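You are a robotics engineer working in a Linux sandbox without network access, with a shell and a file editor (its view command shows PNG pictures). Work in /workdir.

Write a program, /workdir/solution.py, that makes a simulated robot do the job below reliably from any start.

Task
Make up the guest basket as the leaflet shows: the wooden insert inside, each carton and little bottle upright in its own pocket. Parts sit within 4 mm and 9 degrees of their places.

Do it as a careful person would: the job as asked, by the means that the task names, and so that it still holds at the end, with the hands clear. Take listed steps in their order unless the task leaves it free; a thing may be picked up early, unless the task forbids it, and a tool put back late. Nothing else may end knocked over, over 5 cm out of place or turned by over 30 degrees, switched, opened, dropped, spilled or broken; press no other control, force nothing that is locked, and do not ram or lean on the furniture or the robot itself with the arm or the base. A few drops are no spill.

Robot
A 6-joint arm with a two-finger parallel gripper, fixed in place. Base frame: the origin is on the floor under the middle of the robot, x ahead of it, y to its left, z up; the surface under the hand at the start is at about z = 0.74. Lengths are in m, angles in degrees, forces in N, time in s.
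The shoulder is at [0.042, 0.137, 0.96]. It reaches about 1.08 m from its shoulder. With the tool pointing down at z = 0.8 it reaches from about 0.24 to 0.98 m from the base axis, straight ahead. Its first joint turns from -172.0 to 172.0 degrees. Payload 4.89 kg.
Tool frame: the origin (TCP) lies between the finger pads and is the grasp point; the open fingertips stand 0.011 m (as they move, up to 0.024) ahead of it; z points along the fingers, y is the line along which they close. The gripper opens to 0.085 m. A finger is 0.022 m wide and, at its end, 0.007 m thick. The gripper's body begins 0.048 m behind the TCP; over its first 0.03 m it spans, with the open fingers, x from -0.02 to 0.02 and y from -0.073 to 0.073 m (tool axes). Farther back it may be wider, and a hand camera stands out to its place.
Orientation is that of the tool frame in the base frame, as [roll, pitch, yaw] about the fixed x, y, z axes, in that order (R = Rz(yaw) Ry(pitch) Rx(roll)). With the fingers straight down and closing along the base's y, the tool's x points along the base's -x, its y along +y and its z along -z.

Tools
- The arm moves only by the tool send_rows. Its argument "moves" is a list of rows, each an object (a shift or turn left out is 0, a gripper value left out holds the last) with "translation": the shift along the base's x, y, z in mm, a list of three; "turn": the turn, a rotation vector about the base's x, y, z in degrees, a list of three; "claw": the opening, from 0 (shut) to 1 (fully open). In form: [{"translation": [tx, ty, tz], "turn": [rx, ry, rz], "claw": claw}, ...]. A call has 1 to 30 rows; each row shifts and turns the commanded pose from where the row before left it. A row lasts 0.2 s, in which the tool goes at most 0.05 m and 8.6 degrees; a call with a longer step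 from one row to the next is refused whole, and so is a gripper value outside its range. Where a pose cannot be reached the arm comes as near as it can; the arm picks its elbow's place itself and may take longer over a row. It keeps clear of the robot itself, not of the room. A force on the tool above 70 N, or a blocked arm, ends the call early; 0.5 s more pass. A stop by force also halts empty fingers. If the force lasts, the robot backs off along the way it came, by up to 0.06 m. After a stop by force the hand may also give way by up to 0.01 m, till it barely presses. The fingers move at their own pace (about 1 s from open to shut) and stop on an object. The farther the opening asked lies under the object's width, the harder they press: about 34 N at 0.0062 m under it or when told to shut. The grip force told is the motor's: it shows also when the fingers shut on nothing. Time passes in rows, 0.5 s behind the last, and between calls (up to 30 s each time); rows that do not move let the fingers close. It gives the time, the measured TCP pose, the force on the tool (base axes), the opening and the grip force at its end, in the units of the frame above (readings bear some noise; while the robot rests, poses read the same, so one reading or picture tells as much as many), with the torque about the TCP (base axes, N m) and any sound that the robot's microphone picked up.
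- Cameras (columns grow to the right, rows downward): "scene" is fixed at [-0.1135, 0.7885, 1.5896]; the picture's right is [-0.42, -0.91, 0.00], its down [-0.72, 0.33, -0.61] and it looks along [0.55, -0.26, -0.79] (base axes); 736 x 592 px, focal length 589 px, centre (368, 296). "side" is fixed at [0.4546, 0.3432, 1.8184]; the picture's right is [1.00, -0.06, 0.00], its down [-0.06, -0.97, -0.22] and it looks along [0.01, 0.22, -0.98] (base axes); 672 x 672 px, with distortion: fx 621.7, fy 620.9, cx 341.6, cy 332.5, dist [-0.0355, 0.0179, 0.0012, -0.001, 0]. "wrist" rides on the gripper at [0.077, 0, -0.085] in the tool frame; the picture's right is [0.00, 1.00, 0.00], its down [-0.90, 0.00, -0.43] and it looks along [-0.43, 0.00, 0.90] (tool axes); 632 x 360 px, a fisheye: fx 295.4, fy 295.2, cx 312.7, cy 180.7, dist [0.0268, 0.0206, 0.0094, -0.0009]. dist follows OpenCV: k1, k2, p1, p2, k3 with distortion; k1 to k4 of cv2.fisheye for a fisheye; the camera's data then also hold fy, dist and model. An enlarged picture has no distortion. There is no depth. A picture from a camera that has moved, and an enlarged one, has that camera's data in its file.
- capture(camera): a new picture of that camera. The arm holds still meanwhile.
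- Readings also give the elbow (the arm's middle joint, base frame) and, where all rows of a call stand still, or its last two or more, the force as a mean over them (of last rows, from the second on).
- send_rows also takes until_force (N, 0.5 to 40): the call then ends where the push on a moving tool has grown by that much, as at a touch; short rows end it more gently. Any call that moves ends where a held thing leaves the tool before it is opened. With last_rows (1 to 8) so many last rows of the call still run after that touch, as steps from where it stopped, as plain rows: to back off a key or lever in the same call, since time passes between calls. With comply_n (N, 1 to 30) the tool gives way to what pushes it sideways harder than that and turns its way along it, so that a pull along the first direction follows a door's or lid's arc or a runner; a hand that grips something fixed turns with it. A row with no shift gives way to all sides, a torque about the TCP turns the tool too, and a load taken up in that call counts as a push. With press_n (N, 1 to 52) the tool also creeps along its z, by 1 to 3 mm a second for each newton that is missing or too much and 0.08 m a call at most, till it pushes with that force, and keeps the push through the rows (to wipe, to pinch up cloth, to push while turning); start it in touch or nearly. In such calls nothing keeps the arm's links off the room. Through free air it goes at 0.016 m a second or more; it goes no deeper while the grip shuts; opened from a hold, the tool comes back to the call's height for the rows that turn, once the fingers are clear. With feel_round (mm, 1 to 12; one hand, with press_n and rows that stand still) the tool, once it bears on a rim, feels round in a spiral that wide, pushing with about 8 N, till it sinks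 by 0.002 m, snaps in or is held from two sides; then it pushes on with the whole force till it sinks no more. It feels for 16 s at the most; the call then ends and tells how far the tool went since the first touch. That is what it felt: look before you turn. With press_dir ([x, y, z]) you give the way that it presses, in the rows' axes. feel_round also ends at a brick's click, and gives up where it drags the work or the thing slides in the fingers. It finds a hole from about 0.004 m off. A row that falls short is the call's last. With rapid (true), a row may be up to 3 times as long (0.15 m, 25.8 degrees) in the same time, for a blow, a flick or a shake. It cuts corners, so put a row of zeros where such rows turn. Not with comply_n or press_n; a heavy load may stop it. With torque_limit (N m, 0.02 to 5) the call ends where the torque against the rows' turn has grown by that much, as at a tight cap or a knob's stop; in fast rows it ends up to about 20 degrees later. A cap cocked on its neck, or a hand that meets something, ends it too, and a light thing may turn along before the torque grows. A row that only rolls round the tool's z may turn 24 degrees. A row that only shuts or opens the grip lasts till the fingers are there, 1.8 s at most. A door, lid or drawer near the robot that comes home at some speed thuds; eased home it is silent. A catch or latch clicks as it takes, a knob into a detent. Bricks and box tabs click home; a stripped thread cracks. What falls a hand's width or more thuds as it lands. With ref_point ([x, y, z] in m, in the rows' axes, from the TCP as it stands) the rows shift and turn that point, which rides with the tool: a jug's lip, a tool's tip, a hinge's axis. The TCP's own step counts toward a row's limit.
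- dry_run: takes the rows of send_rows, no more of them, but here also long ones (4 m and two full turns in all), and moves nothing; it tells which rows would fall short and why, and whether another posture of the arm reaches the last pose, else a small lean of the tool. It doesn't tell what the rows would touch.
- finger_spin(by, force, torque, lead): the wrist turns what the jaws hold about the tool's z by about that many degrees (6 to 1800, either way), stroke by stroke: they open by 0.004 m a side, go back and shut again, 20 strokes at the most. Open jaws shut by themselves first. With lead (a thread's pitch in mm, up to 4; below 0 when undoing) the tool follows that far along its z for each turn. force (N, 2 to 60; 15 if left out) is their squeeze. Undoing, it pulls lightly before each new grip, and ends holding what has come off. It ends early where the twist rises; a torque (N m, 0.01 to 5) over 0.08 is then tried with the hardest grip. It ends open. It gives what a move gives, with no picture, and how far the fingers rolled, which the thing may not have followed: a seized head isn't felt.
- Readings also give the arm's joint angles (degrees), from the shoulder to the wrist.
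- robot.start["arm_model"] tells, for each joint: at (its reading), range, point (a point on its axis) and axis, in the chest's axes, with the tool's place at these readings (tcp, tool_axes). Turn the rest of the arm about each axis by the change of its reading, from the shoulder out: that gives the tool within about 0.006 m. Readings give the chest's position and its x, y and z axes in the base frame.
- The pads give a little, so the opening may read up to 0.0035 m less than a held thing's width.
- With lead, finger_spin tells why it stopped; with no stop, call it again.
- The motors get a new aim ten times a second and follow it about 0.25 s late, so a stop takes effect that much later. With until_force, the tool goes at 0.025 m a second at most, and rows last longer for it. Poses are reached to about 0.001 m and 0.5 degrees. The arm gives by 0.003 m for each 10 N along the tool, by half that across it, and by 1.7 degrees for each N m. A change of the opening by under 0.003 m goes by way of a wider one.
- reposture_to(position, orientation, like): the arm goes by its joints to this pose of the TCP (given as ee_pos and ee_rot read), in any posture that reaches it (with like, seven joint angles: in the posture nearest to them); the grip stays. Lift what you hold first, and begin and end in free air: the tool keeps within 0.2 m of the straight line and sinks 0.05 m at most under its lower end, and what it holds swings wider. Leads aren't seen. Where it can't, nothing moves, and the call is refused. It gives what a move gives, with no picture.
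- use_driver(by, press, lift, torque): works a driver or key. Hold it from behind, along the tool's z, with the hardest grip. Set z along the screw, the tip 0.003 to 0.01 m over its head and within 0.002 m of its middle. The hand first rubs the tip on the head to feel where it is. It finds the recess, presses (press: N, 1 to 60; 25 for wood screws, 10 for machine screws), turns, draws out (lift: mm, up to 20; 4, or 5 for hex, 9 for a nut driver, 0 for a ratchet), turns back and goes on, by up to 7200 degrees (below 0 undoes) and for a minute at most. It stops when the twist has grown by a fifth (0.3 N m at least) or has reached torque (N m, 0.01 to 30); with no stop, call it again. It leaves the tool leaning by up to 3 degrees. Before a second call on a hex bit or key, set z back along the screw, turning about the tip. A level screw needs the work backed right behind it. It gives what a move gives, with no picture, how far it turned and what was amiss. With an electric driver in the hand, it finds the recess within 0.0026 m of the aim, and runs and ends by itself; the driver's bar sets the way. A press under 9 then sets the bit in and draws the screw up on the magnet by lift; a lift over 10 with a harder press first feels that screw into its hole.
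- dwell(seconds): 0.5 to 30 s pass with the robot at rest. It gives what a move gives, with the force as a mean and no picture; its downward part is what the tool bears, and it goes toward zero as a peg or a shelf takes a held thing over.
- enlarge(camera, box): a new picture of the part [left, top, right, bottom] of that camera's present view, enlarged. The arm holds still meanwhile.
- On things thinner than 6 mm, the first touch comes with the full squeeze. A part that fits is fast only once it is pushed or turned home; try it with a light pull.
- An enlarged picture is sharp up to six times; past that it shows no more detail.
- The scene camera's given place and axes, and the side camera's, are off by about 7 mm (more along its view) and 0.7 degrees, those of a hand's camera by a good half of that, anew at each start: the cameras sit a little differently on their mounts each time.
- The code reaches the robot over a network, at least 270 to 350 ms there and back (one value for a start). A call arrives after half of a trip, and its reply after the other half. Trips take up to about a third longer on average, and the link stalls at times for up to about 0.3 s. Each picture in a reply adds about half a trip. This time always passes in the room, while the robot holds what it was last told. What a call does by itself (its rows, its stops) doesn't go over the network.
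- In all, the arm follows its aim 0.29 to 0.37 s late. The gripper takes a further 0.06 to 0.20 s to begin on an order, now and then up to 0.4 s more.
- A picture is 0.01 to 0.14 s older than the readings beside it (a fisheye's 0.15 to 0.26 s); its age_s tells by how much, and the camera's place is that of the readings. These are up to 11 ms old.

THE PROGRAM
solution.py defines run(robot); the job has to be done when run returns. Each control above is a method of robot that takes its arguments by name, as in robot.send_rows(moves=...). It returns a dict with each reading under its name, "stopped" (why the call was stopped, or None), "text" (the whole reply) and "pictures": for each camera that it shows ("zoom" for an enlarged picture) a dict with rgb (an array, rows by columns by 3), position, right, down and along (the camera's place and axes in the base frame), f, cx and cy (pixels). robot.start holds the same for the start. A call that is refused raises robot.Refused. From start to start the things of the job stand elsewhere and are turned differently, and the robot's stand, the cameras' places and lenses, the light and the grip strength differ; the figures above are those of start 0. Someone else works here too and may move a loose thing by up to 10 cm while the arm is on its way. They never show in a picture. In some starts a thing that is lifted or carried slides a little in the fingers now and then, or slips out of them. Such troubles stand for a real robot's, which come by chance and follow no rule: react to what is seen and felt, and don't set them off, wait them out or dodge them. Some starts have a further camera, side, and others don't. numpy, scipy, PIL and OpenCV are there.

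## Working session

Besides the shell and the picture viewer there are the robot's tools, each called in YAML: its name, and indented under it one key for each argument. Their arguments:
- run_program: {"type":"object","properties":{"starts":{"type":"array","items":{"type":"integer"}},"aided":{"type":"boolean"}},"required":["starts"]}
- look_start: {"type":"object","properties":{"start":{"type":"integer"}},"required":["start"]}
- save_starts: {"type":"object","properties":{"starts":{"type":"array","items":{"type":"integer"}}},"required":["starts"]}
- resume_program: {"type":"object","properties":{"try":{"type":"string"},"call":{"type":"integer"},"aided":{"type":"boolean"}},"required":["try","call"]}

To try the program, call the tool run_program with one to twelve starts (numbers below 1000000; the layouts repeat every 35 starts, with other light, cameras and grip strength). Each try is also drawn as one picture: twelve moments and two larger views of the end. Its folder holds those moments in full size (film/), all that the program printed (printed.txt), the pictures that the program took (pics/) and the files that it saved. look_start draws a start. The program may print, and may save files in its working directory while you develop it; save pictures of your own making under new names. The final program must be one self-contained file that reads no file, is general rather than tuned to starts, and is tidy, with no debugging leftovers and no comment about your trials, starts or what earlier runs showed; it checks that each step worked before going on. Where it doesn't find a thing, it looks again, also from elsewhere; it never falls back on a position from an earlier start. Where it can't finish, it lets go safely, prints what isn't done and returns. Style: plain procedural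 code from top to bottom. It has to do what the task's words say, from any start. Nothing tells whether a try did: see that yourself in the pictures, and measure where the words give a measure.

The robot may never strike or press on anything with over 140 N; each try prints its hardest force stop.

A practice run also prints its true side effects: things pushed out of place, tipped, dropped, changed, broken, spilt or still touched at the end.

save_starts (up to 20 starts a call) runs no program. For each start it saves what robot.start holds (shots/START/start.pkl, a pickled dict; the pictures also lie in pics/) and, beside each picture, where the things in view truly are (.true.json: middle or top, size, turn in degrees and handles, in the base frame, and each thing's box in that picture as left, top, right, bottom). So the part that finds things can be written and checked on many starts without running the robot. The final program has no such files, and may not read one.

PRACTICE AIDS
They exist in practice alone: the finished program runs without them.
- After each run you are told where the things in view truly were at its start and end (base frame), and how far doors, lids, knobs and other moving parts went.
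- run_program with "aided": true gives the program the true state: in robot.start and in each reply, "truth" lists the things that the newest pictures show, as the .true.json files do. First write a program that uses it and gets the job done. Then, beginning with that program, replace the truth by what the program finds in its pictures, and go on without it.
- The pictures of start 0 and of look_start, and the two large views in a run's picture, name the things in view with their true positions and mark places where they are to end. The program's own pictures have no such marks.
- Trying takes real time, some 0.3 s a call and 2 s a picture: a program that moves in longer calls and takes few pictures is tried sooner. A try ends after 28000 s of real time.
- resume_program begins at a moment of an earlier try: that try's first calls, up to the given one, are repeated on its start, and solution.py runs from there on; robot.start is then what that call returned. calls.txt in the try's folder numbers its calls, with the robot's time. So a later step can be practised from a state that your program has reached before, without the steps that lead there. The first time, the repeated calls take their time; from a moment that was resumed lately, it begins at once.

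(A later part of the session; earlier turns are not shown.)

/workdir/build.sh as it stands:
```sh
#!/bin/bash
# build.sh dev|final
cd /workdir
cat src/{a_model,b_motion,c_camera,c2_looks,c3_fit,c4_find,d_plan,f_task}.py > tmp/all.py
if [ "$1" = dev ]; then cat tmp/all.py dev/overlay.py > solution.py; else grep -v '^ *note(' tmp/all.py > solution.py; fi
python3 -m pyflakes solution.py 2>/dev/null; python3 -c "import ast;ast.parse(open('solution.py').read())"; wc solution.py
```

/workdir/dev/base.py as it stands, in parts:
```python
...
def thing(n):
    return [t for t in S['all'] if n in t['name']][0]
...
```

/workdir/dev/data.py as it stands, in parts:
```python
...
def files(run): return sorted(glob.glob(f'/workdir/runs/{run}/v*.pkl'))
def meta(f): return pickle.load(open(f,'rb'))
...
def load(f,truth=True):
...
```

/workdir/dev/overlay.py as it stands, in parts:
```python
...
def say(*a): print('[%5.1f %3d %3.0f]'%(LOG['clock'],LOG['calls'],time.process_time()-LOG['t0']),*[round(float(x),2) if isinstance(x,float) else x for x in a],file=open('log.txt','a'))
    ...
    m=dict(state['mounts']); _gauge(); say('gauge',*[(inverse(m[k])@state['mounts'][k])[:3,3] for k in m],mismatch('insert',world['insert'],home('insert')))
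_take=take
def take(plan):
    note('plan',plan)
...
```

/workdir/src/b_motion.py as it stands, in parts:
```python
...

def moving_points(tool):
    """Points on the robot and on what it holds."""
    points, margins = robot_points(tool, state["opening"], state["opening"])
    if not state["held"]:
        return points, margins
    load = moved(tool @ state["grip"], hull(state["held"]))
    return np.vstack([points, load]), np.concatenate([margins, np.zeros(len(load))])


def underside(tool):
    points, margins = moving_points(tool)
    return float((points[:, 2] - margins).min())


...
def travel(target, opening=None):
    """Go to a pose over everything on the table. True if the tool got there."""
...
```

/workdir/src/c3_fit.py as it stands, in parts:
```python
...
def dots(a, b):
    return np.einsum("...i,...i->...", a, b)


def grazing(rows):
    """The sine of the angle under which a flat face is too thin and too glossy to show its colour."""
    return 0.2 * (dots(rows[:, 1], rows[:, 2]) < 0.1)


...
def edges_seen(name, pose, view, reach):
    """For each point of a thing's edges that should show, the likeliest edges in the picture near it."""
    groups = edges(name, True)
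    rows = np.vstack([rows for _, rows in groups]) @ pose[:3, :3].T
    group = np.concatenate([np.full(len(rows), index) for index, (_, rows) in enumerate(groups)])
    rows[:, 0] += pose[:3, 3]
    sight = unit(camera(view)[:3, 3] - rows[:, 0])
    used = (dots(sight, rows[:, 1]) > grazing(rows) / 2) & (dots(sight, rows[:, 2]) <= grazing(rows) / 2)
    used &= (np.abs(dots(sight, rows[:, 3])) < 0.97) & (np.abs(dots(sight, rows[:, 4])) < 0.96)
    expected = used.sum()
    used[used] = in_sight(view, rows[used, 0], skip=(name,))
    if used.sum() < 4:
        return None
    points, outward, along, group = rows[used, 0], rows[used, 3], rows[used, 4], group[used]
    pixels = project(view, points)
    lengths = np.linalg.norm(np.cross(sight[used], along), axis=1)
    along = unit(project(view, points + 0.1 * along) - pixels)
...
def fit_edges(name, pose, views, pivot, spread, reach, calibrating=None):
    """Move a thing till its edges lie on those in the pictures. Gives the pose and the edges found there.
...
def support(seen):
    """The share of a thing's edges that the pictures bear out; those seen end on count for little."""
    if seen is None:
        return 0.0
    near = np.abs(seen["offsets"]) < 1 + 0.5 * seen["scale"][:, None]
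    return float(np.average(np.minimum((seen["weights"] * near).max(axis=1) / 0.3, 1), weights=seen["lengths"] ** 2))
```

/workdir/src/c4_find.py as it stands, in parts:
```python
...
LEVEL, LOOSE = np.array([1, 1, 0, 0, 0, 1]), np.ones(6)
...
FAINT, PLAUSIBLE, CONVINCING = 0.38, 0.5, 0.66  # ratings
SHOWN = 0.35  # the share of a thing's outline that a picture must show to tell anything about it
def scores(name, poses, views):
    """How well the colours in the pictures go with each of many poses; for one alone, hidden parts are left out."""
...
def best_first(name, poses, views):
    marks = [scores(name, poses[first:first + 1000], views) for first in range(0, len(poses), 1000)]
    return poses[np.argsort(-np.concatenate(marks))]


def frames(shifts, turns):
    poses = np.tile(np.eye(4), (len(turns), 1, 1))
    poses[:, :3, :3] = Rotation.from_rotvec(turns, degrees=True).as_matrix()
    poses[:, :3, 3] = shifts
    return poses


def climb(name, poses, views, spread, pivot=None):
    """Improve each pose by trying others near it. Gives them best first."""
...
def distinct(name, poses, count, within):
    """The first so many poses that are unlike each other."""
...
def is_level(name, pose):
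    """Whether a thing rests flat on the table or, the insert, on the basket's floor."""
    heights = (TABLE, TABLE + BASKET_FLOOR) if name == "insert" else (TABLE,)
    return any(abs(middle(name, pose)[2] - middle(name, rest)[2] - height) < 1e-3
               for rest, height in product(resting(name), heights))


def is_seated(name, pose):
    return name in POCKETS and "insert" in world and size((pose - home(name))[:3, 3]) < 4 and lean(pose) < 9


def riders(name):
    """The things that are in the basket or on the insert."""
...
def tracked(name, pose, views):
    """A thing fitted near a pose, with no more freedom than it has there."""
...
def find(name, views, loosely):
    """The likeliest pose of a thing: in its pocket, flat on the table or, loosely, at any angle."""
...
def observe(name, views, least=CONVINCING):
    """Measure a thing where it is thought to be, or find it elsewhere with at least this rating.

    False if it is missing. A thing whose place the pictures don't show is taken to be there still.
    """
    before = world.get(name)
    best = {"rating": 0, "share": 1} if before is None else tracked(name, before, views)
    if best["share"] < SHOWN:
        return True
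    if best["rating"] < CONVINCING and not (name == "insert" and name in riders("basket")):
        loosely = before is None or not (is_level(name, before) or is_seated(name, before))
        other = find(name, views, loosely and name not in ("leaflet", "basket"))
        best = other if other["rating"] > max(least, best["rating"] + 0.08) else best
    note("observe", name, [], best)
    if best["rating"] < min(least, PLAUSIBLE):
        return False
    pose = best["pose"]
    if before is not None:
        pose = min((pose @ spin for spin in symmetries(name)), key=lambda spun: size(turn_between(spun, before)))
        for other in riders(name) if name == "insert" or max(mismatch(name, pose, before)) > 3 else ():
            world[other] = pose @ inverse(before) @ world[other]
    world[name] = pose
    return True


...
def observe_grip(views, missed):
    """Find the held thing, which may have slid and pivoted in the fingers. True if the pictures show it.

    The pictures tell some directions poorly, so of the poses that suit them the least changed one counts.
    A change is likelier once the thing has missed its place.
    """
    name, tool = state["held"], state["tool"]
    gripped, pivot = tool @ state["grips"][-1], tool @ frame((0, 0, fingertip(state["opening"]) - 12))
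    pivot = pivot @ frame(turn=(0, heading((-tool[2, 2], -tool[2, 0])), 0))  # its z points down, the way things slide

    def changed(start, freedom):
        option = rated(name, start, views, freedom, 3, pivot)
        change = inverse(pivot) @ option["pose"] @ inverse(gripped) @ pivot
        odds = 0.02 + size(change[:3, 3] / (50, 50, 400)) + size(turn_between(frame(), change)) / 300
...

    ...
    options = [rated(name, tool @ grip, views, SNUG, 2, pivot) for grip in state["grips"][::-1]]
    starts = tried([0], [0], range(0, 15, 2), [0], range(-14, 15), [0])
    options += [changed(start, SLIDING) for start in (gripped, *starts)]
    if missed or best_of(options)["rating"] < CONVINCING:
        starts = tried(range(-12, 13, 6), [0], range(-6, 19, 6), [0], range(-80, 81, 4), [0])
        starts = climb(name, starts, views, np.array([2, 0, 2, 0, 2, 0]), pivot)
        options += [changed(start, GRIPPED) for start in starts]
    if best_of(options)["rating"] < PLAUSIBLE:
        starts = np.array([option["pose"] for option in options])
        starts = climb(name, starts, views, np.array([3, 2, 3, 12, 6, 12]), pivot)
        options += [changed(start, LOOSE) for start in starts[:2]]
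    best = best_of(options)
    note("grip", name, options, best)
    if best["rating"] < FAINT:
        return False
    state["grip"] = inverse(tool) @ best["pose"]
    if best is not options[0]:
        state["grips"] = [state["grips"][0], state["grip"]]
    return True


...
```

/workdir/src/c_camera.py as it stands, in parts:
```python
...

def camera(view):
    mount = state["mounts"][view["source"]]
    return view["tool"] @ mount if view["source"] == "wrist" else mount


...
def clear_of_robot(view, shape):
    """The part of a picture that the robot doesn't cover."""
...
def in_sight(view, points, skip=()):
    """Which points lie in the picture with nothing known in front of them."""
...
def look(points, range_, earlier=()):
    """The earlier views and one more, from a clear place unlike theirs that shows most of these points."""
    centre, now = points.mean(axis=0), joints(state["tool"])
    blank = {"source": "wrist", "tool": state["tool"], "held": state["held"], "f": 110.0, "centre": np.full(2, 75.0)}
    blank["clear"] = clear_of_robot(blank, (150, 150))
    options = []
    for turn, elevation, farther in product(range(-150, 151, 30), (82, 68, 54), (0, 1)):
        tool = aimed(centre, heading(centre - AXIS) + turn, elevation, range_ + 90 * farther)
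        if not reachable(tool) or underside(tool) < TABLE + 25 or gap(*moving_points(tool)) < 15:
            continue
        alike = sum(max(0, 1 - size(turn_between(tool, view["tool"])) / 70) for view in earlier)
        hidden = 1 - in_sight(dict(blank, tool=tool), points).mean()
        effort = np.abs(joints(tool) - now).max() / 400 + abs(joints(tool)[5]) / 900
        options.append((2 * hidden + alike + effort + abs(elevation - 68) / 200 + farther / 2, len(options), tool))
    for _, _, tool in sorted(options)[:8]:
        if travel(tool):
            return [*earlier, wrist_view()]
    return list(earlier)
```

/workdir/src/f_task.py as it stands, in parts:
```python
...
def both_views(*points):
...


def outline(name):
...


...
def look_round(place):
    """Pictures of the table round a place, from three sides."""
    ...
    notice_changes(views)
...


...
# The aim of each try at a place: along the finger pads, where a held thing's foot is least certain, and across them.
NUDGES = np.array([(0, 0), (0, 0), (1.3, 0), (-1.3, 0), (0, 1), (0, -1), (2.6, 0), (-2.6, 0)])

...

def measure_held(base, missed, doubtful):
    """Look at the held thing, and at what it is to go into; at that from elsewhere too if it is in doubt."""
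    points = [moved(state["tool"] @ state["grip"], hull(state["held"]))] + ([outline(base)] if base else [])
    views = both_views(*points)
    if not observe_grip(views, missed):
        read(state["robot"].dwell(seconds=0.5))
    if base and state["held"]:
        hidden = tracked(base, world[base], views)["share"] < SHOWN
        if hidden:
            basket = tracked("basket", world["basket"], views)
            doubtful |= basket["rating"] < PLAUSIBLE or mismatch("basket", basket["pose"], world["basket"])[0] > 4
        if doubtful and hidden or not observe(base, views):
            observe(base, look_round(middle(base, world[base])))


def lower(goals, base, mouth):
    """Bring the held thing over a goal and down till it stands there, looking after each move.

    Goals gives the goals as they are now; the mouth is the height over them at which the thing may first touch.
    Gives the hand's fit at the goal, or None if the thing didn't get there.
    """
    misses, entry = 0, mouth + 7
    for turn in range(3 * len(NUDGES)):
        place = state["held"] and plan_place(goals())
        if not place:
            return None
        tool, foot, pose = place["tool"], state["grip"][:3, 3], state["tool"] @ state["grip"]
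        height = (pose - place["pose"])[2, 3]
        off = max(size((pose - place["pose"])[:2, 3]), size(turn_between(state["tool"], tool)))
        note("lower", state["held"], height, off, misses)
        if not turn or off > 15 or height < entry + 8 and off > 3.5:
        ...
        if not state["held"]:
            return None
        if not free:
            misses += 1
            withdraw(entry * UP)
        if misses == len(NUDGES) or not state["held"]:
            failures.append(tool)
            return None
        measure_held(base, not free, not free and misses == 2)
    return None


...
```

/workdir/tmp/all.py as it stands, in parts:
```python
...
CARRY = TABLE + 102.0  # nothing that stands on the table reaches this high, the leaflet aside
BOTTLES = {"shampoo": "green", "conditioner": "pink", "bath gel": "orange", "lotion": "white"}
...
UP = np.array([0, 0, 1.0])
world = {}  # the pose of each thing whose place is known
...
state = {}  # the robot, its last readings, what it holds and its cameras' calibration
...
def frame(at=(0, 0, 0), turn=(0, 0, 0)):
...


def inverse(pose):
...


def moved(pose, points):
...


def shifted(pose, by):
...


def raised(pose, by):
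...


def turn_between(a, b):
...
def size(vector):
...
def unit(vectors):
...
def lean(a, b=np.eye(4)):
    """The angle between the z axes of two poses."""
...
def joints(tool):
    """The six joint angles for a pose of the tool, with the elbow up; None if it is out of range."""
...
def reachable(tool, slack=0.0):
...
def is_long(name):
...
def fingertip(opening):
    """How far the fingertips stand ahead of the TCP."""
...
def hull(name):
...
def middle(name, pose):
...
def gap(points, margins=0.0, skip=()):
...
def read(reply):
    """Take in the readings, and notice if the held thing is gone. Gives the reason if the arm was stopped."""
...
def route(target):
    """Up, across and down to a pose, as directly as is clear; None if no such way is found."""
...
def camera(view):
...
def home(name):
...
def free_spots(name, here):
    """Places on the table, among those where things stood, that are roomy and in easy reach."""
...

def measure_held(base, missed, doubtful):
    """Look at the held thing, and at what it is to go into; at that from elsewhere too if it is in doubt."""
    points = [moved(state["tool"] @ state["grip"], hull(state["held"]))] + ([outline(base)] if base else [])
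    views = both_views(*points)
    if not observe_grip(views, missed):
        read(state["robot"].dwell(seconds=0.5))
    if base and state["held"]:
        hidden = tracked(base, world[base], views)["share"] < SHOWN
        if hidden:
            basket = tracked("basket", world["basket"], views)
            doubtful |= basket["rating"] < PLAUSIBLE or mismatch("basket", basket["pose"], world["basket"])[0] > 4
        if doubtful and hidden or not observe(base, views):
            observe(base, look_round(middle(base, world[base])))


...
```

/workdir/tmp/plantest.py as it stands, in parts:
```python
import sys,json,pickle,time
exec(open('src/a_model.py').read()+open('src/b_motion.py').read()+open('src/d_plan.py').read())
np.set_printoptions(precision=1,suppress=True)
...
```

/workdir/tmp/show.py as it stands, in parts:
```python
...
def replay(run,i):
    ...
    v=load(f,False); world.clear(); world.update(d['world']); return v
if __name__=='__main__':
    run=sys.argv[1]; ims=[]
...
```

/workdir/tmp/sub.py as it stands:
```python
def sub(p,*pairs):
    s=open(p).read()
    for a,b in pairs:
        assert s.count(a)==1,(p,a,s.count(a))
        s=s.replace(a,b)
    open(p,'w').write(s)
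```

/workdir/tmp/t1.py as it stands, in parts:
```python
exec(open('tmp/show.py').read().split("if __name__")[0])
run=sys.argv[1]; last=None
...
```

View /workdir/tmp/a.jpg

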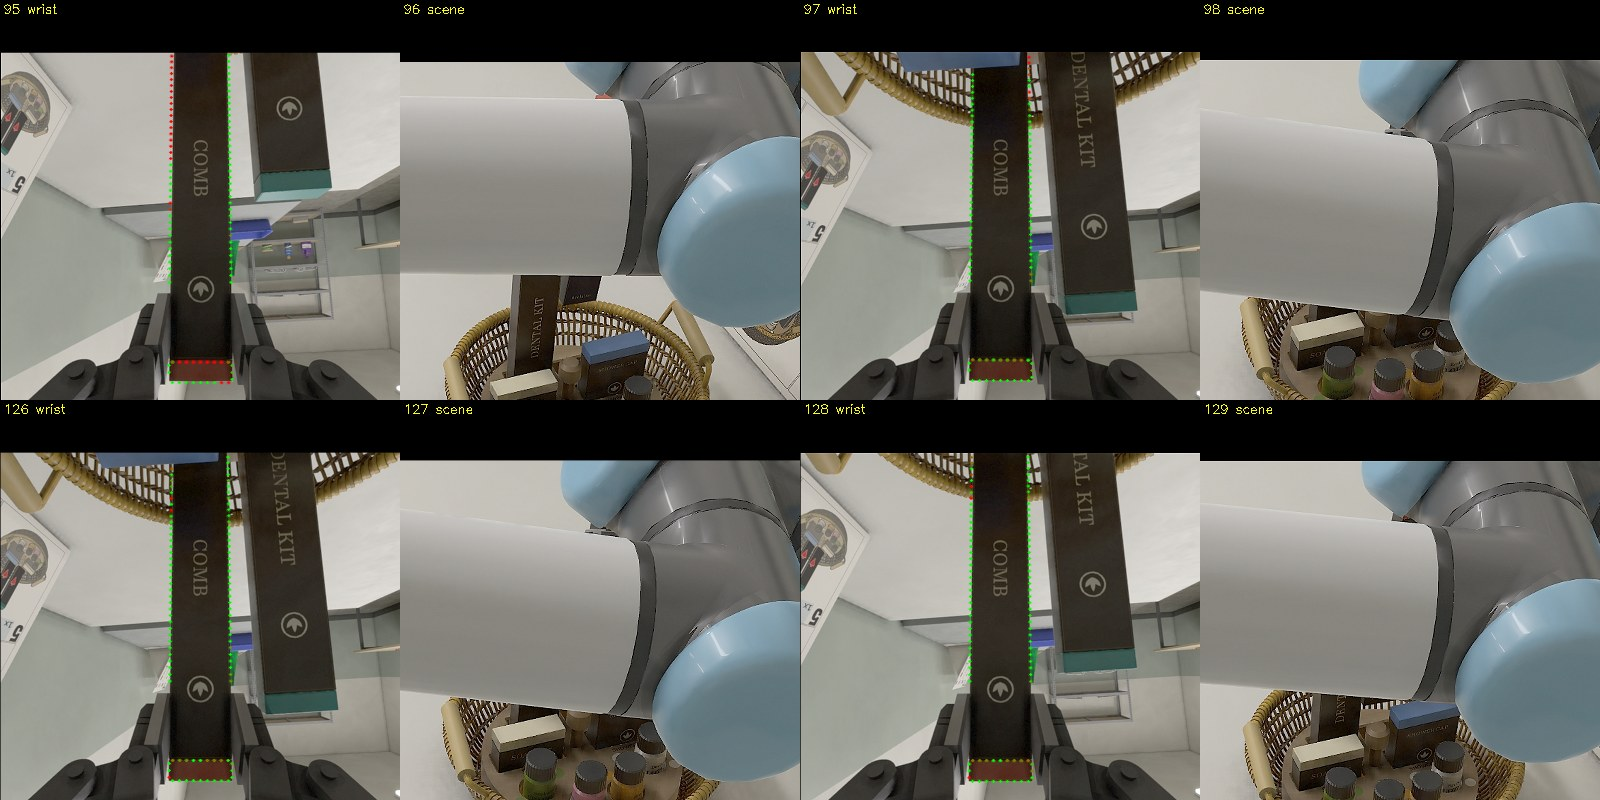

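```bash
cd /workdir && export OMP_NUM_THREADS=1 OPENBLAS_NUM_THREADS=1 && python3 - <<'E'
exec(open('tmp/sub.py').read())
sub('src/c3_fit.py',('''    sight = unit(camera(view)[:3, 3] - rows[:, 0])
    used = (dots(sight, rows[:, 1]) > grazing(rows) / 2) & (dots(sight, rows[:, 2]) <= grazing(rows) / 2)
''','''    sight = camera(view)[:3, 3] - rows[:, 0]
    least = grazing(rows) / 2 * np.linalg.norm(sight, axis=1).mean()
    used, sight = (dots(sight, rows[:, 1]) > least) & (dots(sight, rows[:, 2]) <= least), unit(sight)
'''))
E
cat > tmp/grip3.py <<'E'
exec(open('tmp/show.py').read().split("if __name__")[0])
rng=np.random.default_rng(1); R=[]; last={}
def note(k,n,o,b): last.update(o=o,b=b)
def cls(n): return 'bottle' if n in BOTTLES else 'long' if is_long(n) else 'insert' if n=='insert' else 'small'
def fine(seen,a,b):
    if not seen: return 0
    w=np.minimum(seen['weights']/.3,1)/(1+(seen['offsets']/(a+b*seen['scale'][:,None]))**2)
    return np.average(w.max(1),weights=seen['lengths']**2)
def rated(name, pose, views, freedom, reach, pivot=None):
    pose, seen = fit_edges(name, pose, views, pivot, freedom * reach, reach)
    share = max(seen["share"]) if seen else 0.0
    s2=support(seen); c=scores(name, pose[None], views)[0]
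    rating = (0.8 * s2 + 0.2 * c) * min(1, 0.6 + share)
    return {"pose": pose, "rating": rating, "share": share,'s':[s2,fine(seen,1,.5),fine(seen,1,.2),fine(seen,.6,.1)],'c':c,'raw':rating}
for run in sys.argv[2:]:
    M=[meta(f) for f in files(run)]; seen={}
    for i,d in enumerate(M[:-3]):
        if not('measure_held' in d['tag'][:3] and d['source']=='wrist' and 'look' not in d['tag']): continue
        n=d['held']; t=M[i+1]['truth'].get(n); p=d['tool']@d['grip']
        c=moved(p,(0,0,33)) if n=='insert' else middle(n,p)
        if n=='insert' or size(c-np.array(t['centre'])*1000)>1.3 or abs(lean(p)-t['tilt'])>1 or lean(p)>5 or seen.get(n,0)>1: continue
        seen[n]=seen.get(n,0)+1; V=[replay(run,i),replay(run,i+1)]; G=d['grip']
        for mode,views in (('both',V),('wrist',V[:1])):
            for slip in (0,1):
                piv=d['tool']@frame((0,0,fingertip(d['opening'])-12)); ang=rng.uniform(-1,1)*(7 if is_long(n) else 13)
                g=inverse(d['tool'])@raised(piv@frame(turn=(0,ang,0))@inverse(piv)@p,rng.uniform(2,7)) if slip else G
                state.update(grip=g,grips=[g]); ok=observe_grip(views,False)
                R.append((run,i,cls(n),mode,slip,[(*o['s'],o['c'],o['share'],(o['raw']-o['rating'])/1.5,size((o['pose']-p)[:2,3]),(o['pose']-p)[2,3],lean(o['pose'],p)) for o in last['o']]))
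    pickle.dump(R,open(f'tmp/h_{sys.argv[1]}.pkl','wb'))
E
(timeout 560 python3 -u tmp/grip3.py a $(ls runs | grep ^021) $(ls runs | grep ^022 | head -6) > tmp/ha.log 2>&1 &) ; timeout 560 python3 -u tmp/grip3.py b $(ls runs | grep ^020) $(ls runs | grep ^022 | tail -6) > tmp/hb.log 2>&1; sleep 15; cat tmp/ha.log tmp/hb.log
cat > tmp/h.py <<'E'
import pickle,numpy as np,collections
R=pickle.load(open('tmp/h_a.pkl','rb'))+pickle.load(open('tmp/h_b.pkl','rb'))
print(len(R))
def ev(k,w,pen=1.0):
    S=collections.defaultdict(list)
    for run,i,c,mode,slip,O in R:
        O=np.array(O); r=((1-w)*O[:,k]+w*O[:,4])*np.minimum(1,.6+O[:,5])-pen*O[:,6]
        b=O[r.argmax()]; S[c,mode,slip].append(b[7])
    return S
keys=None
for k in range(4):
  for w,pen in [(.2,.8),(.2,1.5),(.2,2.2),(.4,1.5)]:
    S=ev(k,w,pen)
    if not keys: keys=sorted(S); print(' '*12,*['%s%s%d(%3d)'%(a[:3],b[0],c,len(S[a,b,c])) for a,b,c in keys])
    print('%d %.1f %.1f   '%(k,w,pen),*['%10d'%(np.array(S[q])>2).sum() for q in keys],'| tot',[int(sum((np.array(S[q])>2).sum() for q in keys if q[2]==s)) for s in (0,1)])
E
python3 tmp/h.py
```

```text
2212
             botb0(284) botb1(284) botw0(284) botw1(284) lonb0(135) lonb1(135) lonw0(135) lonw1(135) smab0(134) smab1(134) smaw0(134) smaw1(134)
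0 0.2 0.8             1          3          4         16          2          7          1         18          1          7          1         11 | tot [10, 62]
0 0.2 1.5             0          7          0         17          0          8          0         20          0          6          0          9 | tot [0, 67]
0 0.2 2.2             0          7          0         21          0          9          0         22          0          8          0          8 | tot [0, 75]
0 0.4 1.5             0          7          0         18          0          9          0         22          1         10          2          9 | tot [3, 75]
1 0.2 0.8             2          7          7         17          0          5          1         14          1          5          1          6 | tot [12, 54]
1 0.2 1.5             0          6          1         21          0          6          0         15          0          3          0          6 | tot [1, 57]
1 0.2 2.2             0          7          0         24          0          7          0         17          0          5          0          7 | tot [0, 67]
1 0.4 1.5             0          8          0         22          0          7          0         15          1          5          1          7 | tot [2, 64]
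2 0.2 0.8             3          8         11         19          0          3          1         13          1          4          1          6 | tot [17, 53]
2 0.2 1.5             1          7          3         21          0          3          1         14          0          3          0          6 | tot [5, 54]
2 0.2 2.2             0          8          1         25          0          3          0         14          0          3          0          6 | tot [1, 59]
2 0.4 1.5             0          7          1         22          0          4          0         13          1          5          1          6 | tot [3, 57]
3 0.2 0.8             4          6         16         21          0          2          3         12          0          3          0          7 | tot [23, 51]
3 0.2 1.5             3          7         10         24          0          2          1         12          0          3          0          7 | tot [14, 55]
3 0.2 2.2             2          8          4         27          0          2          1         12          0          3          0          6 | tot [7, 58]
3 0.4 1.5             2          8          6         23          0          2          1         13          1          4          1          6 | tot [11, 56]
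```

```bash
cd /workdir && export OMP_NUM_THREADS=1 OPENBLAS_NUM_THREADS=1 && python3 - <<'E'
exec(open('tmp/sub.py').read())
sub('src/c_camera.py',
('''def camera(view):''','''def preview(source, tool):
    """A coarse view without a picture, to tell what a camera would see with the tool at this pose."""
    view = {"source": source, "tool": tool, "held": state["held"], "f": 110.0, "centre": np.full(2, 75.0)}
    if source == "scene":
        view.update(f=380.0, centre=np.full(2, 190.0))
    view["clear"] = clear_of_robot(view, (2 * view["centre"]).astype(int))
    return view


def camera(view):'''),
('''    centre, now = points.mean(axis=0), joints(state["tool"])
    blank = {"source": "wrist", "tool": state["tool"], "held": state["held"], "f": 110.0, "centre": np.full(2, 75.0)}
    blank["clear"] = clear_of_robot(blank, (150, 150))
''','''    centre, now, blank = points.mean(axis=0), joints(state["tool"]), preview("wrist", state["tool"])
'''))
sub('src/c4_find.py',
('''    """Find the held thing, which may have slid and pivoted in the fingers. True if the pictures show it.
''','''    """Find the held thing, which may have slid and pivoted in the fingers. True if it clearly hasn't.
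'''),
('''        starts = np.array([option["pose"] for option in options])
        starts = climb(name, starts, views, np.array([3, 2, 3, 12, 6, 12]), pivot)
        options += [changed(start, LOOSE) for start in starts[:2]]
''','''        lengthwise = np.outer(np.arange(-130, 131, 3), UP)  # it may have been moved just before it was gripped
        starts = distinct(name, best_first(name, gripped @ frames(lengthwise, 0 * lengthwise), views), 2, 6)
        starts = np.array([*starts, *(option["pose"] for option in options)])
        starts = climb(name, starts, views, np.array([3, 2, 3, 12, 6, 12]), pivot)
        options += [changed(start, LOOSE) for start in starts[:3]]
'''),
('''    if best["rating"] < FAINT:
        return False
    state["grip"] = inverse(tool) @ best["pose"]
    if best is not options[0]:
        state["grips"] = [state["grips"][0], state["grip"]]
    return True
''','''    if best["rating"] >= FAINT:
        state["grip"] = inverse(tool) @ best["pose"]
        if best is not options[0]:
            state["grips"] = [state["grips"][0], state["grip"]]
    return best is options[0] and best["rating"] >= CONVINCING
'''),
('''    if best["rating"] < CONVINCING and not (name == "insert" and name in riders("basket")):
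        loosely = before is None or not (is_level(name, before) or is_seated(name, before))
        other = find(name, views, loosely and name not in ("leaflet", "basket"))
        best = other''','''    if best["rating"] < CONVINCING:
        if name == "insert" and name in riders("basket"):
            other = tracked(name, shifted(before, (home(name) - before)[:3, 3]), views)
        else:
            loosely = before is None or not (is_level(name, before) or is_seated(name, before))
            other = find(name, views, loosely and name not in ("leaflet", "basket"))
        best = other'''))
sub('src/f_task.py',
('''NUDGES = np.array([(0, 0), (0, 0), (1.3, 0), (-1.3, 0), (0, 1), (0, -1), (2.6, 0), (-2.6, 0)])''',
 '''NUDGES = np.array([(0, 0), (0, 0), (1.3, 0), (-1.3, 0), (0, 1), (0, -1)])'''),
('''def measure_held(base, missed, doubtful):
    """Look at the held thing, and at what it is to go into; at that from elsewhere too if it is in doubt."""
    points = [moved(state["tool"] @ state["grip"], hull(state["held"]))] + ([outline(base)] if base else [])
    views = both_views(*points)
    if not observe_grip(views, missed):
        read(state["robot"].dwell(seconds=0.5))
    if base and state["held"]:
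        hidden''','''def load_at(tool):
    return moved(tool @ state["grip"], hull(state["held"]))


def show_held():
    """Hold the thing where the scene camera sees it from the side, and measure there how it sits in the fingers."""
    name, now, options = state["held"], state["tool"], []
    here = middle(name, now @ state["grip"])
    for spot, turn in product(free_spots(name, here), range(0, 360, 30)):
        tool = frame(spot, (0, 0, turn)) @ frame(-here) @ now
        tool = raised(tool, CARRY + 10 - load_at(tool)[:, 2].min())
        if reachable(tool) and underside(tool) > CARRY - 20 and gap(*moving_points(tool)) > 15:
            shown = in_sight(preview("scene", tool), load_at(tool), skip=(name,)).mean()
            side_on = abs(unit((state["mounts"]["scene"] - tool)[:3, 3]) @ tool[:3, 1])
            effort = np.abs(joints(tool) - joints(now)).max() / 600
            options.append((effort - shown * (0.6 + side_on), len(options), tool))
    for _, _, tool in sorted(options)[:4]:
        if state["held"] and travel(tool) and state["held"]:
            observe_grip(both_views(load_at(tool)), True)
            state["grips"] = state["grips"][-1:]
            return


def measure_held(base, missed, doubtful):
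    """Look at the held thing, and at what it is to go into; at that from elsewhere too if it is in doubt.

    False if the thing may have slid and only the hand's camera sees it, which can't well tell how far.
    """
    name, points = state["held"], load_at(state["tool"])
    views = both_views(points, *([outline(base)] if base else []))
    shown = in_sight(views[1], points, skip=(name,)).mean() > SHOWN
    steady = observe_grip(views, missed)
    if not steady:
        read(state["robot"].dwell(seconds=0.5))
    if base and state["held"]:
        if missed and base == "insert":
            observe("basket", views)
        hidden'''),
('''            observe(base, look_round(middle(base, world[base])))
''','''            observe(base, look_round(middle(base, world[base])))
    return shown or steady and not missed
'''),
('''    misses, entry = 0, mouth + 7
    for turn in range(3 * len(NUDGES)):''','''    misses, shows, entry = 0, 0, mouth + 7
    for turn in range(4 * len(NUDGES)):'''),
('''        measure_held(base, not free, not free and misses == 2)
''','''        if not measure_held(base, not free, not free and misses == 2) and state["held"] and shows <= misses / 2:
            shows += 1
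            show_held()
'''))
sub('src/b_motion.py',('''def moving_points(tool):''','''def load_at(tool):
    """Points on the held thing."""
    return moved(tool @ state["grip"], hull(state["held"]))


def moving_points(tool):'''),
('''    load = moved(tool @ state["grip"], hull(state["held"]))
''','''    load = load_at(tool)
'''))
sub('src/f_task.py',('''def load_at(tool):
    return moved(tool @ state["grip"], hull(state["held"]))


''',''))
E
cat > tmp/g5.py <<'E'
exec(open('tmp/show.py').read().split("if __name__")[0])
def note(k,n,o,b):
    if k=='grip': t=T[n]; print('   n',len(o),'r0 %.2f best %.2f'%(o[0]['rating'],b['rating']),'err',middle(n,b['pose'])-np.array(t['centre'])*1000,round(lean(b['pose']),1),t['tilt'],end=' ')
for run,idx in (('022_start45',[65,102,104,106]),('022_start52',[92,94]),('022_start51',[95,99])):
    for i in idx:
        V=[replay(run,i),replay(run,i+1)]; T=V[1]['d']['truth']; state['grips']=[state['grip']]; g=state['grip']
        for m in (False,True):
            state['grip']=g; state['grips']=[g]
            print(run,i,m,observe_grip(V,m), 'scene %.2f'%in_sight(V[1],load_at(state['tool']),skip=(state['held'],)).mean())
E
timeout 300 python3 tmp/g5.py
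```

```text
   n 10 r0 0.60 best 0.60 err [-4.46 -3.19  6.13] 0.1 12 022_start45 65 False False scene 0.00
   n 10 r0 0.60 best 0.60 err [-4.46 -3.19  6.13] 0.1 12 022_start45 65 True False scene 0.00
   n 10 r0 0.29 best 0.57 err [-1.2  -0.34 -0.22] 6.2 15 022_start45 102 False False scene 0.00
   n 10 r0 0.29 best 0.61 err [-6.36 -4.49 -6.69] 9.3 15 022_start45 102 True False scene 0.00
   n 6 r0 0.79 best 0.79 err [-2.4  -2.15 -1.71] 0.3 9 022_start45 104 False True scene 0.00
   n 10 r0 0.79 best 0.80 err [-0.4  -0.6  -0.23] 5.6 9 022_start45 104 True False scene 0.00
   n 6 r0 0.77 best 0.83 err [-0.97 -1.73 -1.33] 2.8 12 022_start45 106 False False scene 0.00
   n 10 r0 0.77 best 0.85 err [-0.97 -1.73 -1.33] 2.8 12 022_start45 106 True False scene 0.00
   n 13 r0 0.36 best 0.63 err [-0.43 -0.11  0.43] 0.4 1 022_start52 92 False False scene 0.34
   n 13 r0 0.36 best 0.63 err [-0.43 -0.11  0.43] 0.4 1 022_start52 92 True False scene 0.34
   n 13 r0 0.45 best 0.63 err [-0.07  0.26  0.24] 0.7 1 022_start52 94 False False scene 0.36
   n 13 r0 0.45 best 0.63 err [-0.07  0.26  0.24] 0.7 1 022_start52 94 True False scene 0.36
   n 6 r0 0.85 best 0.85 err [ 1.74 -1.49  1.  ] 3.6 5 022_start51 95 False True scene 0.00
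   n 10 r0 0.85 best 0.85 err [ 1.74 -1.49  1.  ] 3.6 5 022_start51 95 True True scene 0.00
   n 6 r0 0.86 best 0.86 err [ 1.22 -1.8   0.36] 3.4 5 022_start51 99 False True scene 0.00
   n 10 r0 0.86 best 0.86 err [ 1.22 -1.8   0.36] 3.4 5 022_start51 99 True True scene 0.00
```

```bash
cd /workdir && export OMP_NUM_THREADS=1 OPENBLAS_NUM_THREADS=1 && python3 - <<'E'
exec(open('tmp/sub.py').read())
sub('src/c_camera.py',
('''    view = {"source": source, "tool": tool, "held": state["held"], "f": 110.0, "centre": np.full(2, 75.0)}
    if source == "scene":
        view.update(f=380.0, centre=np.full(2, 190.0))
    view["clear"] = clear_of_robot(view, (2 * view["centre"]).astype(int))
    return view
''','''    f, centre = 110.0, np.array([75, 75])
    if source == "scene":
        whole = state["robot"].start["pictures"]["scene"]
        f, centre = whole["f"] / 2, np.array(whole["rgb"].shape[1::-1]) // 4
    view = {"source": source, "tool": tool, "held": state["held"], "f": f, "centre": centre}
    view["clear"] = clear_of_robot(view, 2 * centre[::-1])
    return view
'''))
s=open('dev/overlay.py').read()
s=s.replace("_take=take\n",'''_show_held=show_held
def show_held():
    say('!! SHOW',state['held']); _show_held(); say('  shown at',state['tool'][:3,3])
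FORCE=True
_measure_held=measure_held
def measure_held(base,missed,doubtful):
    r=_measure_held(base,missed,doubtful)
    return r and not (FORCE and base)
_take=take
''')
open('dev/overlay.py','w').write(s)
E
cat > tmp/g6.py <<'E'
exec(open('tmp/show.py').read().split("if __name__")[0])
import types
state['robot']=types.SimpleNamespace(start={'pictures':{'scene':{'f':589.,'rgb':np.zeros((592,736,3))}}})
def travel(tool):
    ok=route(tool) is not None
    print('   to',tool[:3,3].round(0),'turn %.0f'%size(turn_between(tool,state['tool'])),'seen %.2f'%in_sight(preview('scene',tool),load_at(tool),skip=(state['held'],)).mean(),'side %.2f'%abs(unit((state["mounts"]["scene"] - tool)[:3, 3]) @ tool[:3, 1]),ok); return ok
def both_views(*a): return []
def observe_grip(*a): pass
for run in ('022_start45','022_start51','022_start57','022_start53'):
    M=[meta(f) for f in files(run)]; seen=set()
    for i,d in enumerate(M):
        if 'measure_held' in d['tag'][:3] and d['held'] not in seen:
            seen.add(d['held']); replay(run,i); state['grips']=[0]; t=time.time(); print(run,d['held'],end=' '); show_held()
    print(time.time()-t)
E
timeout 300 python3 tmp/g6.py; ./build.sh dev
```

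```text
022_start45 insert    to [171. 776. 923.] turn 30 seen 0.66 side 0.78 True
022_start45 shampoo    to [263. 703. 913.] turn 0 seen 0.21 side 0.41 True
022_start45 conditioner    to [173. 733. 914.] turn 60 seen 0.22 side 0.31 True
022_start45 bath gel    to [293. 733. 913.] turn 30 seen 0.20 side 0.39 True
022_start45 lotion    to [322. 673. 914.] turn 0 seen 0.19 side 0.37 True
022_start45 soap    to [154. 653. 920.] turn 0 seen 0.51 side 0.71 True
022_start45 shower cap    to [202. 703. 940.] turn 0 seen 0.52 side 0.74 True
022_start45 dental kit    to [ 67. 664. 958.] turn 90 seen 0.54 side 0.78 True
022_start45 comb    to [210. 678. 877.] turn 90 seen 0.68 side 0.54 True
0.516148567199707
022_start51 insert 022_start51 shampoo    to [348. 768. 914.] turn 0 seen 0.27 side 0.75 True
022_start51 conditioner    to [348. 768. 912.] turn 0 seen 0.27 side 0.87 True
022_start51 bath gel    to [347. 767. 913.] turn 30 seen 0.28 side 0.87 True
022_start51 lotion    to [407. 707. 912.] turn 30 seen 0.25 side 0.85 True
022_start51 soap    to [359. 777. 910.] turn 0 seen 0.51 side 0.83 True
022_start51 shower cap    to [463. 677. 940.] turn 30 seen 0.63 side 0.84 True
022_start51 dental kit    to [ 271.  794. 1040.] turn 60 seen 0.74 side 0.89 True
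022_start51 comb    to [ 276.  780. 1021.] turn 90 seen 0.64 side 0.87 True
0.6089208126068115
022_start57 insert    to [509. 279. 923.] turn 0 seen 0.74 side 0.72 True
022_start57 shampoo    to [497. 279. 913.] turn 30 seen 0.27 side 0.27 True
022_start57 conditioner    to [496.  38. 914.] turn 30 seen 0.31 side 0.48 True
022_start57 bath gel    to [496.  39. 914.] turn 30 seen 0.31 side 0.29 True
022_start57 lotion    to [672. 323. 914.] turn 120 seen 0.49 side 0.46 True
022_start57 soap    to [630. 338. 909.] turn 90 seen 0.49 side 0.66 True
022_start57 shower cap    to [ 796. -141.  940.] turn 60 seen 0.59 side 0.88 True
022_start57 dental kit    to [ 781. -149. 1039.] turn 30 seen 0.72 side 0.91 True
022_start57 comb    to [ 783. -155. 1041.] turn 30 seen 0.74 side 0.93 True
0.4447517395019531
022_start53 insert 022_start53 shampoo    to [505. 475. 913.] turn 0 seen 0.22 side 0.78 True
022_start53 conditioner    to [446. 531. 912.] turn 30 seen 0.23 side 0.70 True
022_start53 bath gel    to [505. 474. 913.] turn 0 seen 0.27 side 0.57 True
022_start53 lotion    to [505. 475. 913.] turn 30 seen 0.29 side 0.40 True
022_start53 soap    to [360. 761. 909.] turn 30 seen 0.48 side 0.75 True
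022_start53 shower cap    to [445. 535. 940.] turn 60 seen 0.64 side 0.81 True
022_start53 dental kit    to [ 553.  400. 1005.] turn 0 seen 0.66 side 0.80 True
022_start53 comb    to [695. 401. 877.] turn 30 seen 0.71 side 0.80 True
0.31238603591918945
 1828 11190 88242 solution.py
```

run_program:
  starts: [45,51,57,44,48,64]
  aided: true

```text
start 45: the program ran to its end; ended at 575 s after 308 calls; force stops 0; side effects: none; picture: runs/023_start45/film.png
truly, at the start (base frame, m): guest basket middle [0.397, 0.441, 0.784], turned -139.0 degrees; wooden insert middle [0.307, 0.694, 0.773], turned 32.0 degrees; guest soap carton middle [0.536, 0.556, 0.766], turned 42.0 degrees; shower cap carton middle [0.574, 0.495, 0.776], turned -68.0 degrees; dental kit carton middle [0.536, 0.254, 0.748], turned 45.0 degrees; comb carton middle [0.67, 0.325, 0.748], turned 61.0 degrees; guest shampoo miniature middle [0.259, 0.547, 0.767], turned -49.0 degrees; guest conditioner miniature middle [0.053, 0.698, 0.767], turned 113.0 degrees; guest bath gel miniature middle [0.254, 0.868, 0.767], turned 31.0 degrees; guest lotion miniature middle [0.198, 0.581, 0.767], turned 157.0 degrees
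truly, at the end (base frame, m): guest basket middle [0.397, 0.441, 0.784], turned -139.0 degrees; wooden insert middle [0.397, 0.441, 0.778], turned 40.0 degrees; guest soap carton middle [0.358, 0.423, 0.775], turned 40.0 degrees; shower cap carton middle [0.419, 0.476, 0.785], turned -140.0 degrees; dental kit carton middle [0.348, 0.463, 0.845], turned -140.0 degrees; comb carton middle [0.382, 0.49, 0.845], turned -140.0 degrees; guest shampoo miniature middle [0.376, 0.392, 0.776], turned -60.0 degrees; guest conditioner miniature middle [0.416, 0.394, 0.776], turned 59.0 degrees; guest bath gel miniature middle [0.44, 0.414, 0.776], turned -15.0 degrees; guest lotion miniature middle [0.448, 0.454, 0.776], turned 151.0 degrees
The guest basket is made up.

start 51: the program ran to its end; ended at 760 s after 380 calls; force stops 0; side effects: none; picture: runs/023_start51/film.png
truly, at the start (base frame, m): guest basket middle [0.609, 0.583, 0.784], turned 43.0 degrees; wooden insert middle [0.433, 0.863, 0.773], turned 31.0 degrees; guest soap carton middle [0.793, 0.448, 0.766], turned -121.0 degrees; shower cap carton middle [0.886, 0.445, 0.776], turned 70.0 degrees; dental kit carton middle [0.646, 0.288, 0.748], turned 71.0 degrees; comb carton middle [0.739, 0.384, 0.748], turned 41.0 degrees; guest shampoo miniature middle [0.32, 0.727, 0.767], turned -137.0 degrees; guest conditioner miniature middle [0.228, 0.858, 0.767], turned 159.0 degrees; guest bath gel miniature middle [0.412, 0.596, 0.767], turned -102.0 degrees; guest lotion miniature middle [0.451, 0.648, 0.767], turned 65.0 degrees
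truly, at the end (base frame, m): guest basket middle [0.609, 0.583, 0.784], turned 43.0 degrees; wooden insert middle [0.608, 0.583, 0.778], turned 43.0 degrees; guest soap carton middle [0.57, 0.563, 0.775], turned -137.0 degrees; shower cap carton middle [0.629, 0.62, 0.785], turned -137.0 degrees; dental kit carton middle [0.559, 0.602, 0.845], turned -137.0 degrees; comb carton middle [0.591, 0.631, 0.845], turned 43.0 degrees; guest shampoo miniature middle [0.59, 0.534, 0.776], turned -165.0 degrees; guest conditioner miniature middle [0.63, 0.537, 0.776], turned 107.0 degrees; guest bath gel miniature middle [0.652, 0.559, 0.776], turned -117.0 degrees; guest lotion miniature middle [0.659, 0.597, 0.776], turned -96.0 degrees
The guest basket is made up.

start 57: the program ran to its end; ended at 571 s after 289 calls; force stops 0; side effects: none; picture: runs/023_start57/film.png
truly, at the start (base frame, m): guest basket middle [0.698, 0.098, 0.784], turned -92.0 degrees; wooden insert middle [0.705, 0.321, 0.773], turned -89.0 degrees; guest soap carton middle [0.909, -0.122, 0.766], turned -26.0 degrees; shower cap carton middle [0.798, -0.162, 0.776], turned 43.0 degrees; dental kit carton middle [0.472, -0.147, 0.748], turned -34.0 degrees; comb carton middle [0.627, -0.171, 0.748], turned 32.0 degrees; guest shampoo miniature middle [0.466, 0.419, 0.767], turned 8.0 degrees; guest conditioner miniature middle [0.577, 0.469, 0.767], turned 92.0 degrees; guest bath gel miniature middle [0.468, 0.493, 0.767], turned -134.0 degrees; guest lotion miniature middle [0.521, 0.137, 0.767], turned 108.0 degrees
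truly, at the end (base frame, m): guest basket middle [0.698, 0.098, 0.784], turned -92.0 degrees; wooden insert middle [0.699, 0.1, 0.778], turned -92.0 degrees; guest soap carton middle [0.712, 0.14, 0.775], turned -92.0 degrees; shower cap carton middle [0.71, 0.058, 0.785], turned -92.0 degrees; dental kit carton middle [0.747, 0.12, 0.845], turned -92.0 degrees; comb carton middle [0.746, 0.078, 0.845], turned -92.0 degrees; guest shampoo miniature middle [0.677, 0.147, 0.776], turned 48.0 degrees; guest conditioner miniature middle [0.652, 0.118, 0.776], turned 69.0 degrees; guest bath gel miniature middle [0.651, 0.085, 0.776], turned 105.0 degrees; guest lotion miniature middle [0.673, 0.054, 0.776], turned 51.0 degrees; leaflet middle [0.95, 0.192, 0.873], turned -90.0 degrees
The guest basket is made up.

start 44: the program ran to its end; ended at 556 s after 293 calls; force stops 0; side effects: none; picture: runs/023_start44/film.png
truly, at the start (base frame, m): guest basket middle [0.492, 0.56, 0.784], turned -42.0 degrees; wooden insert middle [0.345, 0.781, 0.773], turned -27.0 degrees; guest soap carton middle [0.471, 0.266, 0.766], turned 122.0 degrees; shower cap carton middle [0.757, 0.557, 0.776], turned 4.0 degrees; dental kit carton middle [0.616, 0.274, 0.748], turned 49.0 degrees; comb carton middle [0.691, 0.347, 0.748], turned 58.0 degrees; guest shampoo miniature middle [0.1, 0.807, 0.767], turned 155.0 degrees; guest conditioner miniature middle [0.143, 0.835, 0.767], turned -155.0 degrees; guest bath gel miniature middle [0.233, 0.931, 0.767], turned 120.0 degrees; guest lotion miniature middle [0.223, 0.448, 0.767], turned 41.0 degrees
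truly, at the end (base frame, m): guest basket middle [0.492, 0.56, 0.784], turned -42.0 degrees; wooden insert middle [0.492, 0.56, 0.778], turned -42.0 degrees; guest soap carton middle [0.47, 0.597, 0.775], turned 138.0 degrees; shower cap carton middle [0.53, 0.541, 0.785], turned -42.0 degrees; dental kit carton middle [0.508, 0.611, 0.845], turned -43.0 degrees; comb carton middle [0.539, 0.582, 0.845], turned -41.0 degrees; guest shampoo miniature middle [0.441, 0.573, 0.776], turned -159.0 degrees; guest conditioner miniature middle [0.448, 0.536, 0.776], turned -143.0 degrees; guest bath gel miniature middle [0.471, 0.515, 0.776], turned 10.0 degrees; guest lotion miniature middle [0.511, 0.511, 0.776], turned -21.0 degrees; leaflet middle [0.648, 0.83, 0.873], turned -38.0 degrees
The guest basket is made up.

start 48: the program ran to its end; ended at 576 s after 297 calls; force stops 0; side effects: none; picture: runs/023_start48/film.png
truly, at the start (base frame, m): guest basket middle [0.391, 0.586, 0.784], turned -43.0 degrees; wooden insert middle [0.283, 0.804, 0.773], turned -134.0 degrees; guest soap carton middle [0.693, 0.534, 0.766], turned -127.0 degrees; shower cap carton middle [0.644, 0.618, 0.776], turned -47.0 degrees; dental kit carton middle [0.468, 0.305, 0.748], turned 33.0 degrees; comb carton middle [0.63, 0.414, 0.748], turned 27.0 degrees; guest shampoo miniature middle [0.176, 0.93, 0.767], turned -39.0 degrees; guest conditioner miniature middle [0.06, 0.714, 0.767], turned 147.0 degrees; guest bath gel miniature middle [0.09, 0.79, 0.767], turned 37.0 degrees; guest lotion miniature middle [0.227, 0.91, 0.767], turned 80.0 degrees
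truly, at the end (base frame, m): guest basket middle [0.391, 0.586, 0.784], turned -43.0 degrees; wooden insert middle [0.391, 0.587, 0.778], turned -43.0 degrees; guest soap carton middle [0.37, 0.623, 0.775], turned -43.0 degrees; shower cap carton middle [0.429, 0.567, 0.785], turned -43.0 degrees; dental kit carton middle [0.408, 0.637, 0.845], turned -43.0 degrees; comb carton middle [0.439, 0.608, 0.845], turned -43.0 degrees; guest shampoo miniature middle [0.341, 0.601, 0.776], turned -37.0 degrees; guest conditioner miniature middle [0.347, 0.564, 0.776], turned 149.0 degrees; guest bath gel miniature middle [0.37, 0.541, 0.776], turned 80.0 degrees; guest lotion miniature middle [0.409, 0.537, 0.776], turned -18.0 degrees
The guest basket is made up.

start 64: the program ran to its end; ended at 612 s after 309 calls; force stops 0; side effects: none; picture: runs/023_start64/film.png
truly, at the start (base frame, m): guest basket middle [0.502, 0.573, 0.784], turned -45.0 degrees; wooden insert middle [0.394, 0.798, 0.773], turned -36.0 degrees; guest soap carton middle [0.723, 0.487, 0.766], turned -80.0 degrees; shower cap carton middle [0.618, 0.689, 0.776], turned 38.0 degrees; dental kit carton middle [0.585, 0.307, 0.748], turned 48.0 degrees; comb carton middle [0.669, 0.352, 0.748], turned 35.0 degrees; guest shampoo miniature middle [0.336, 0.525, 0.767], turned 115.0 degrees; guest conditioner miniature middle [0.291, 0.625, 0.767], turned -116.0 degrees; guest bath gel miniature middle [0.13, 0.798, 0.767], turned -13.0 degrees; guest lotion miniature middle [0.274, 0.532, 0.767], turned -36.0 degrees
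truly, at the end (base frame, m): guest basket middle [0.502, 0.573, 0.784], turned -45.0 degrees; wooden insert middle [0.502, 0.573, 0.778], turned -45.0 degrees; guest soap carton middle [0.482, 0.61, 0.775], turned -45.0 degrees; shower cap carton middle [0.539, 0.552, 0.785], turned -45.0 degrees; dental kit carton middle [0.52, 0.623, 0.845], turned -45.0 degrees; comb carton middle [0.55, 0.592, 0.845], turned -45.0 degrees; guest shampoo miniature middle [0.452, 0.59, 0.776], turned -170.0 degrees; guest conditioner miniature middle [0.457, 0.55, 0.776], turned -51.0 degrees; guest bath gel miniature middle [0.479, 0.528, 0.776], turned -142.0 degrees; guest lotion miniature middle [0.518, 0.523, 0.776], turned -102.0 degrees
The guest basket is made up.
```

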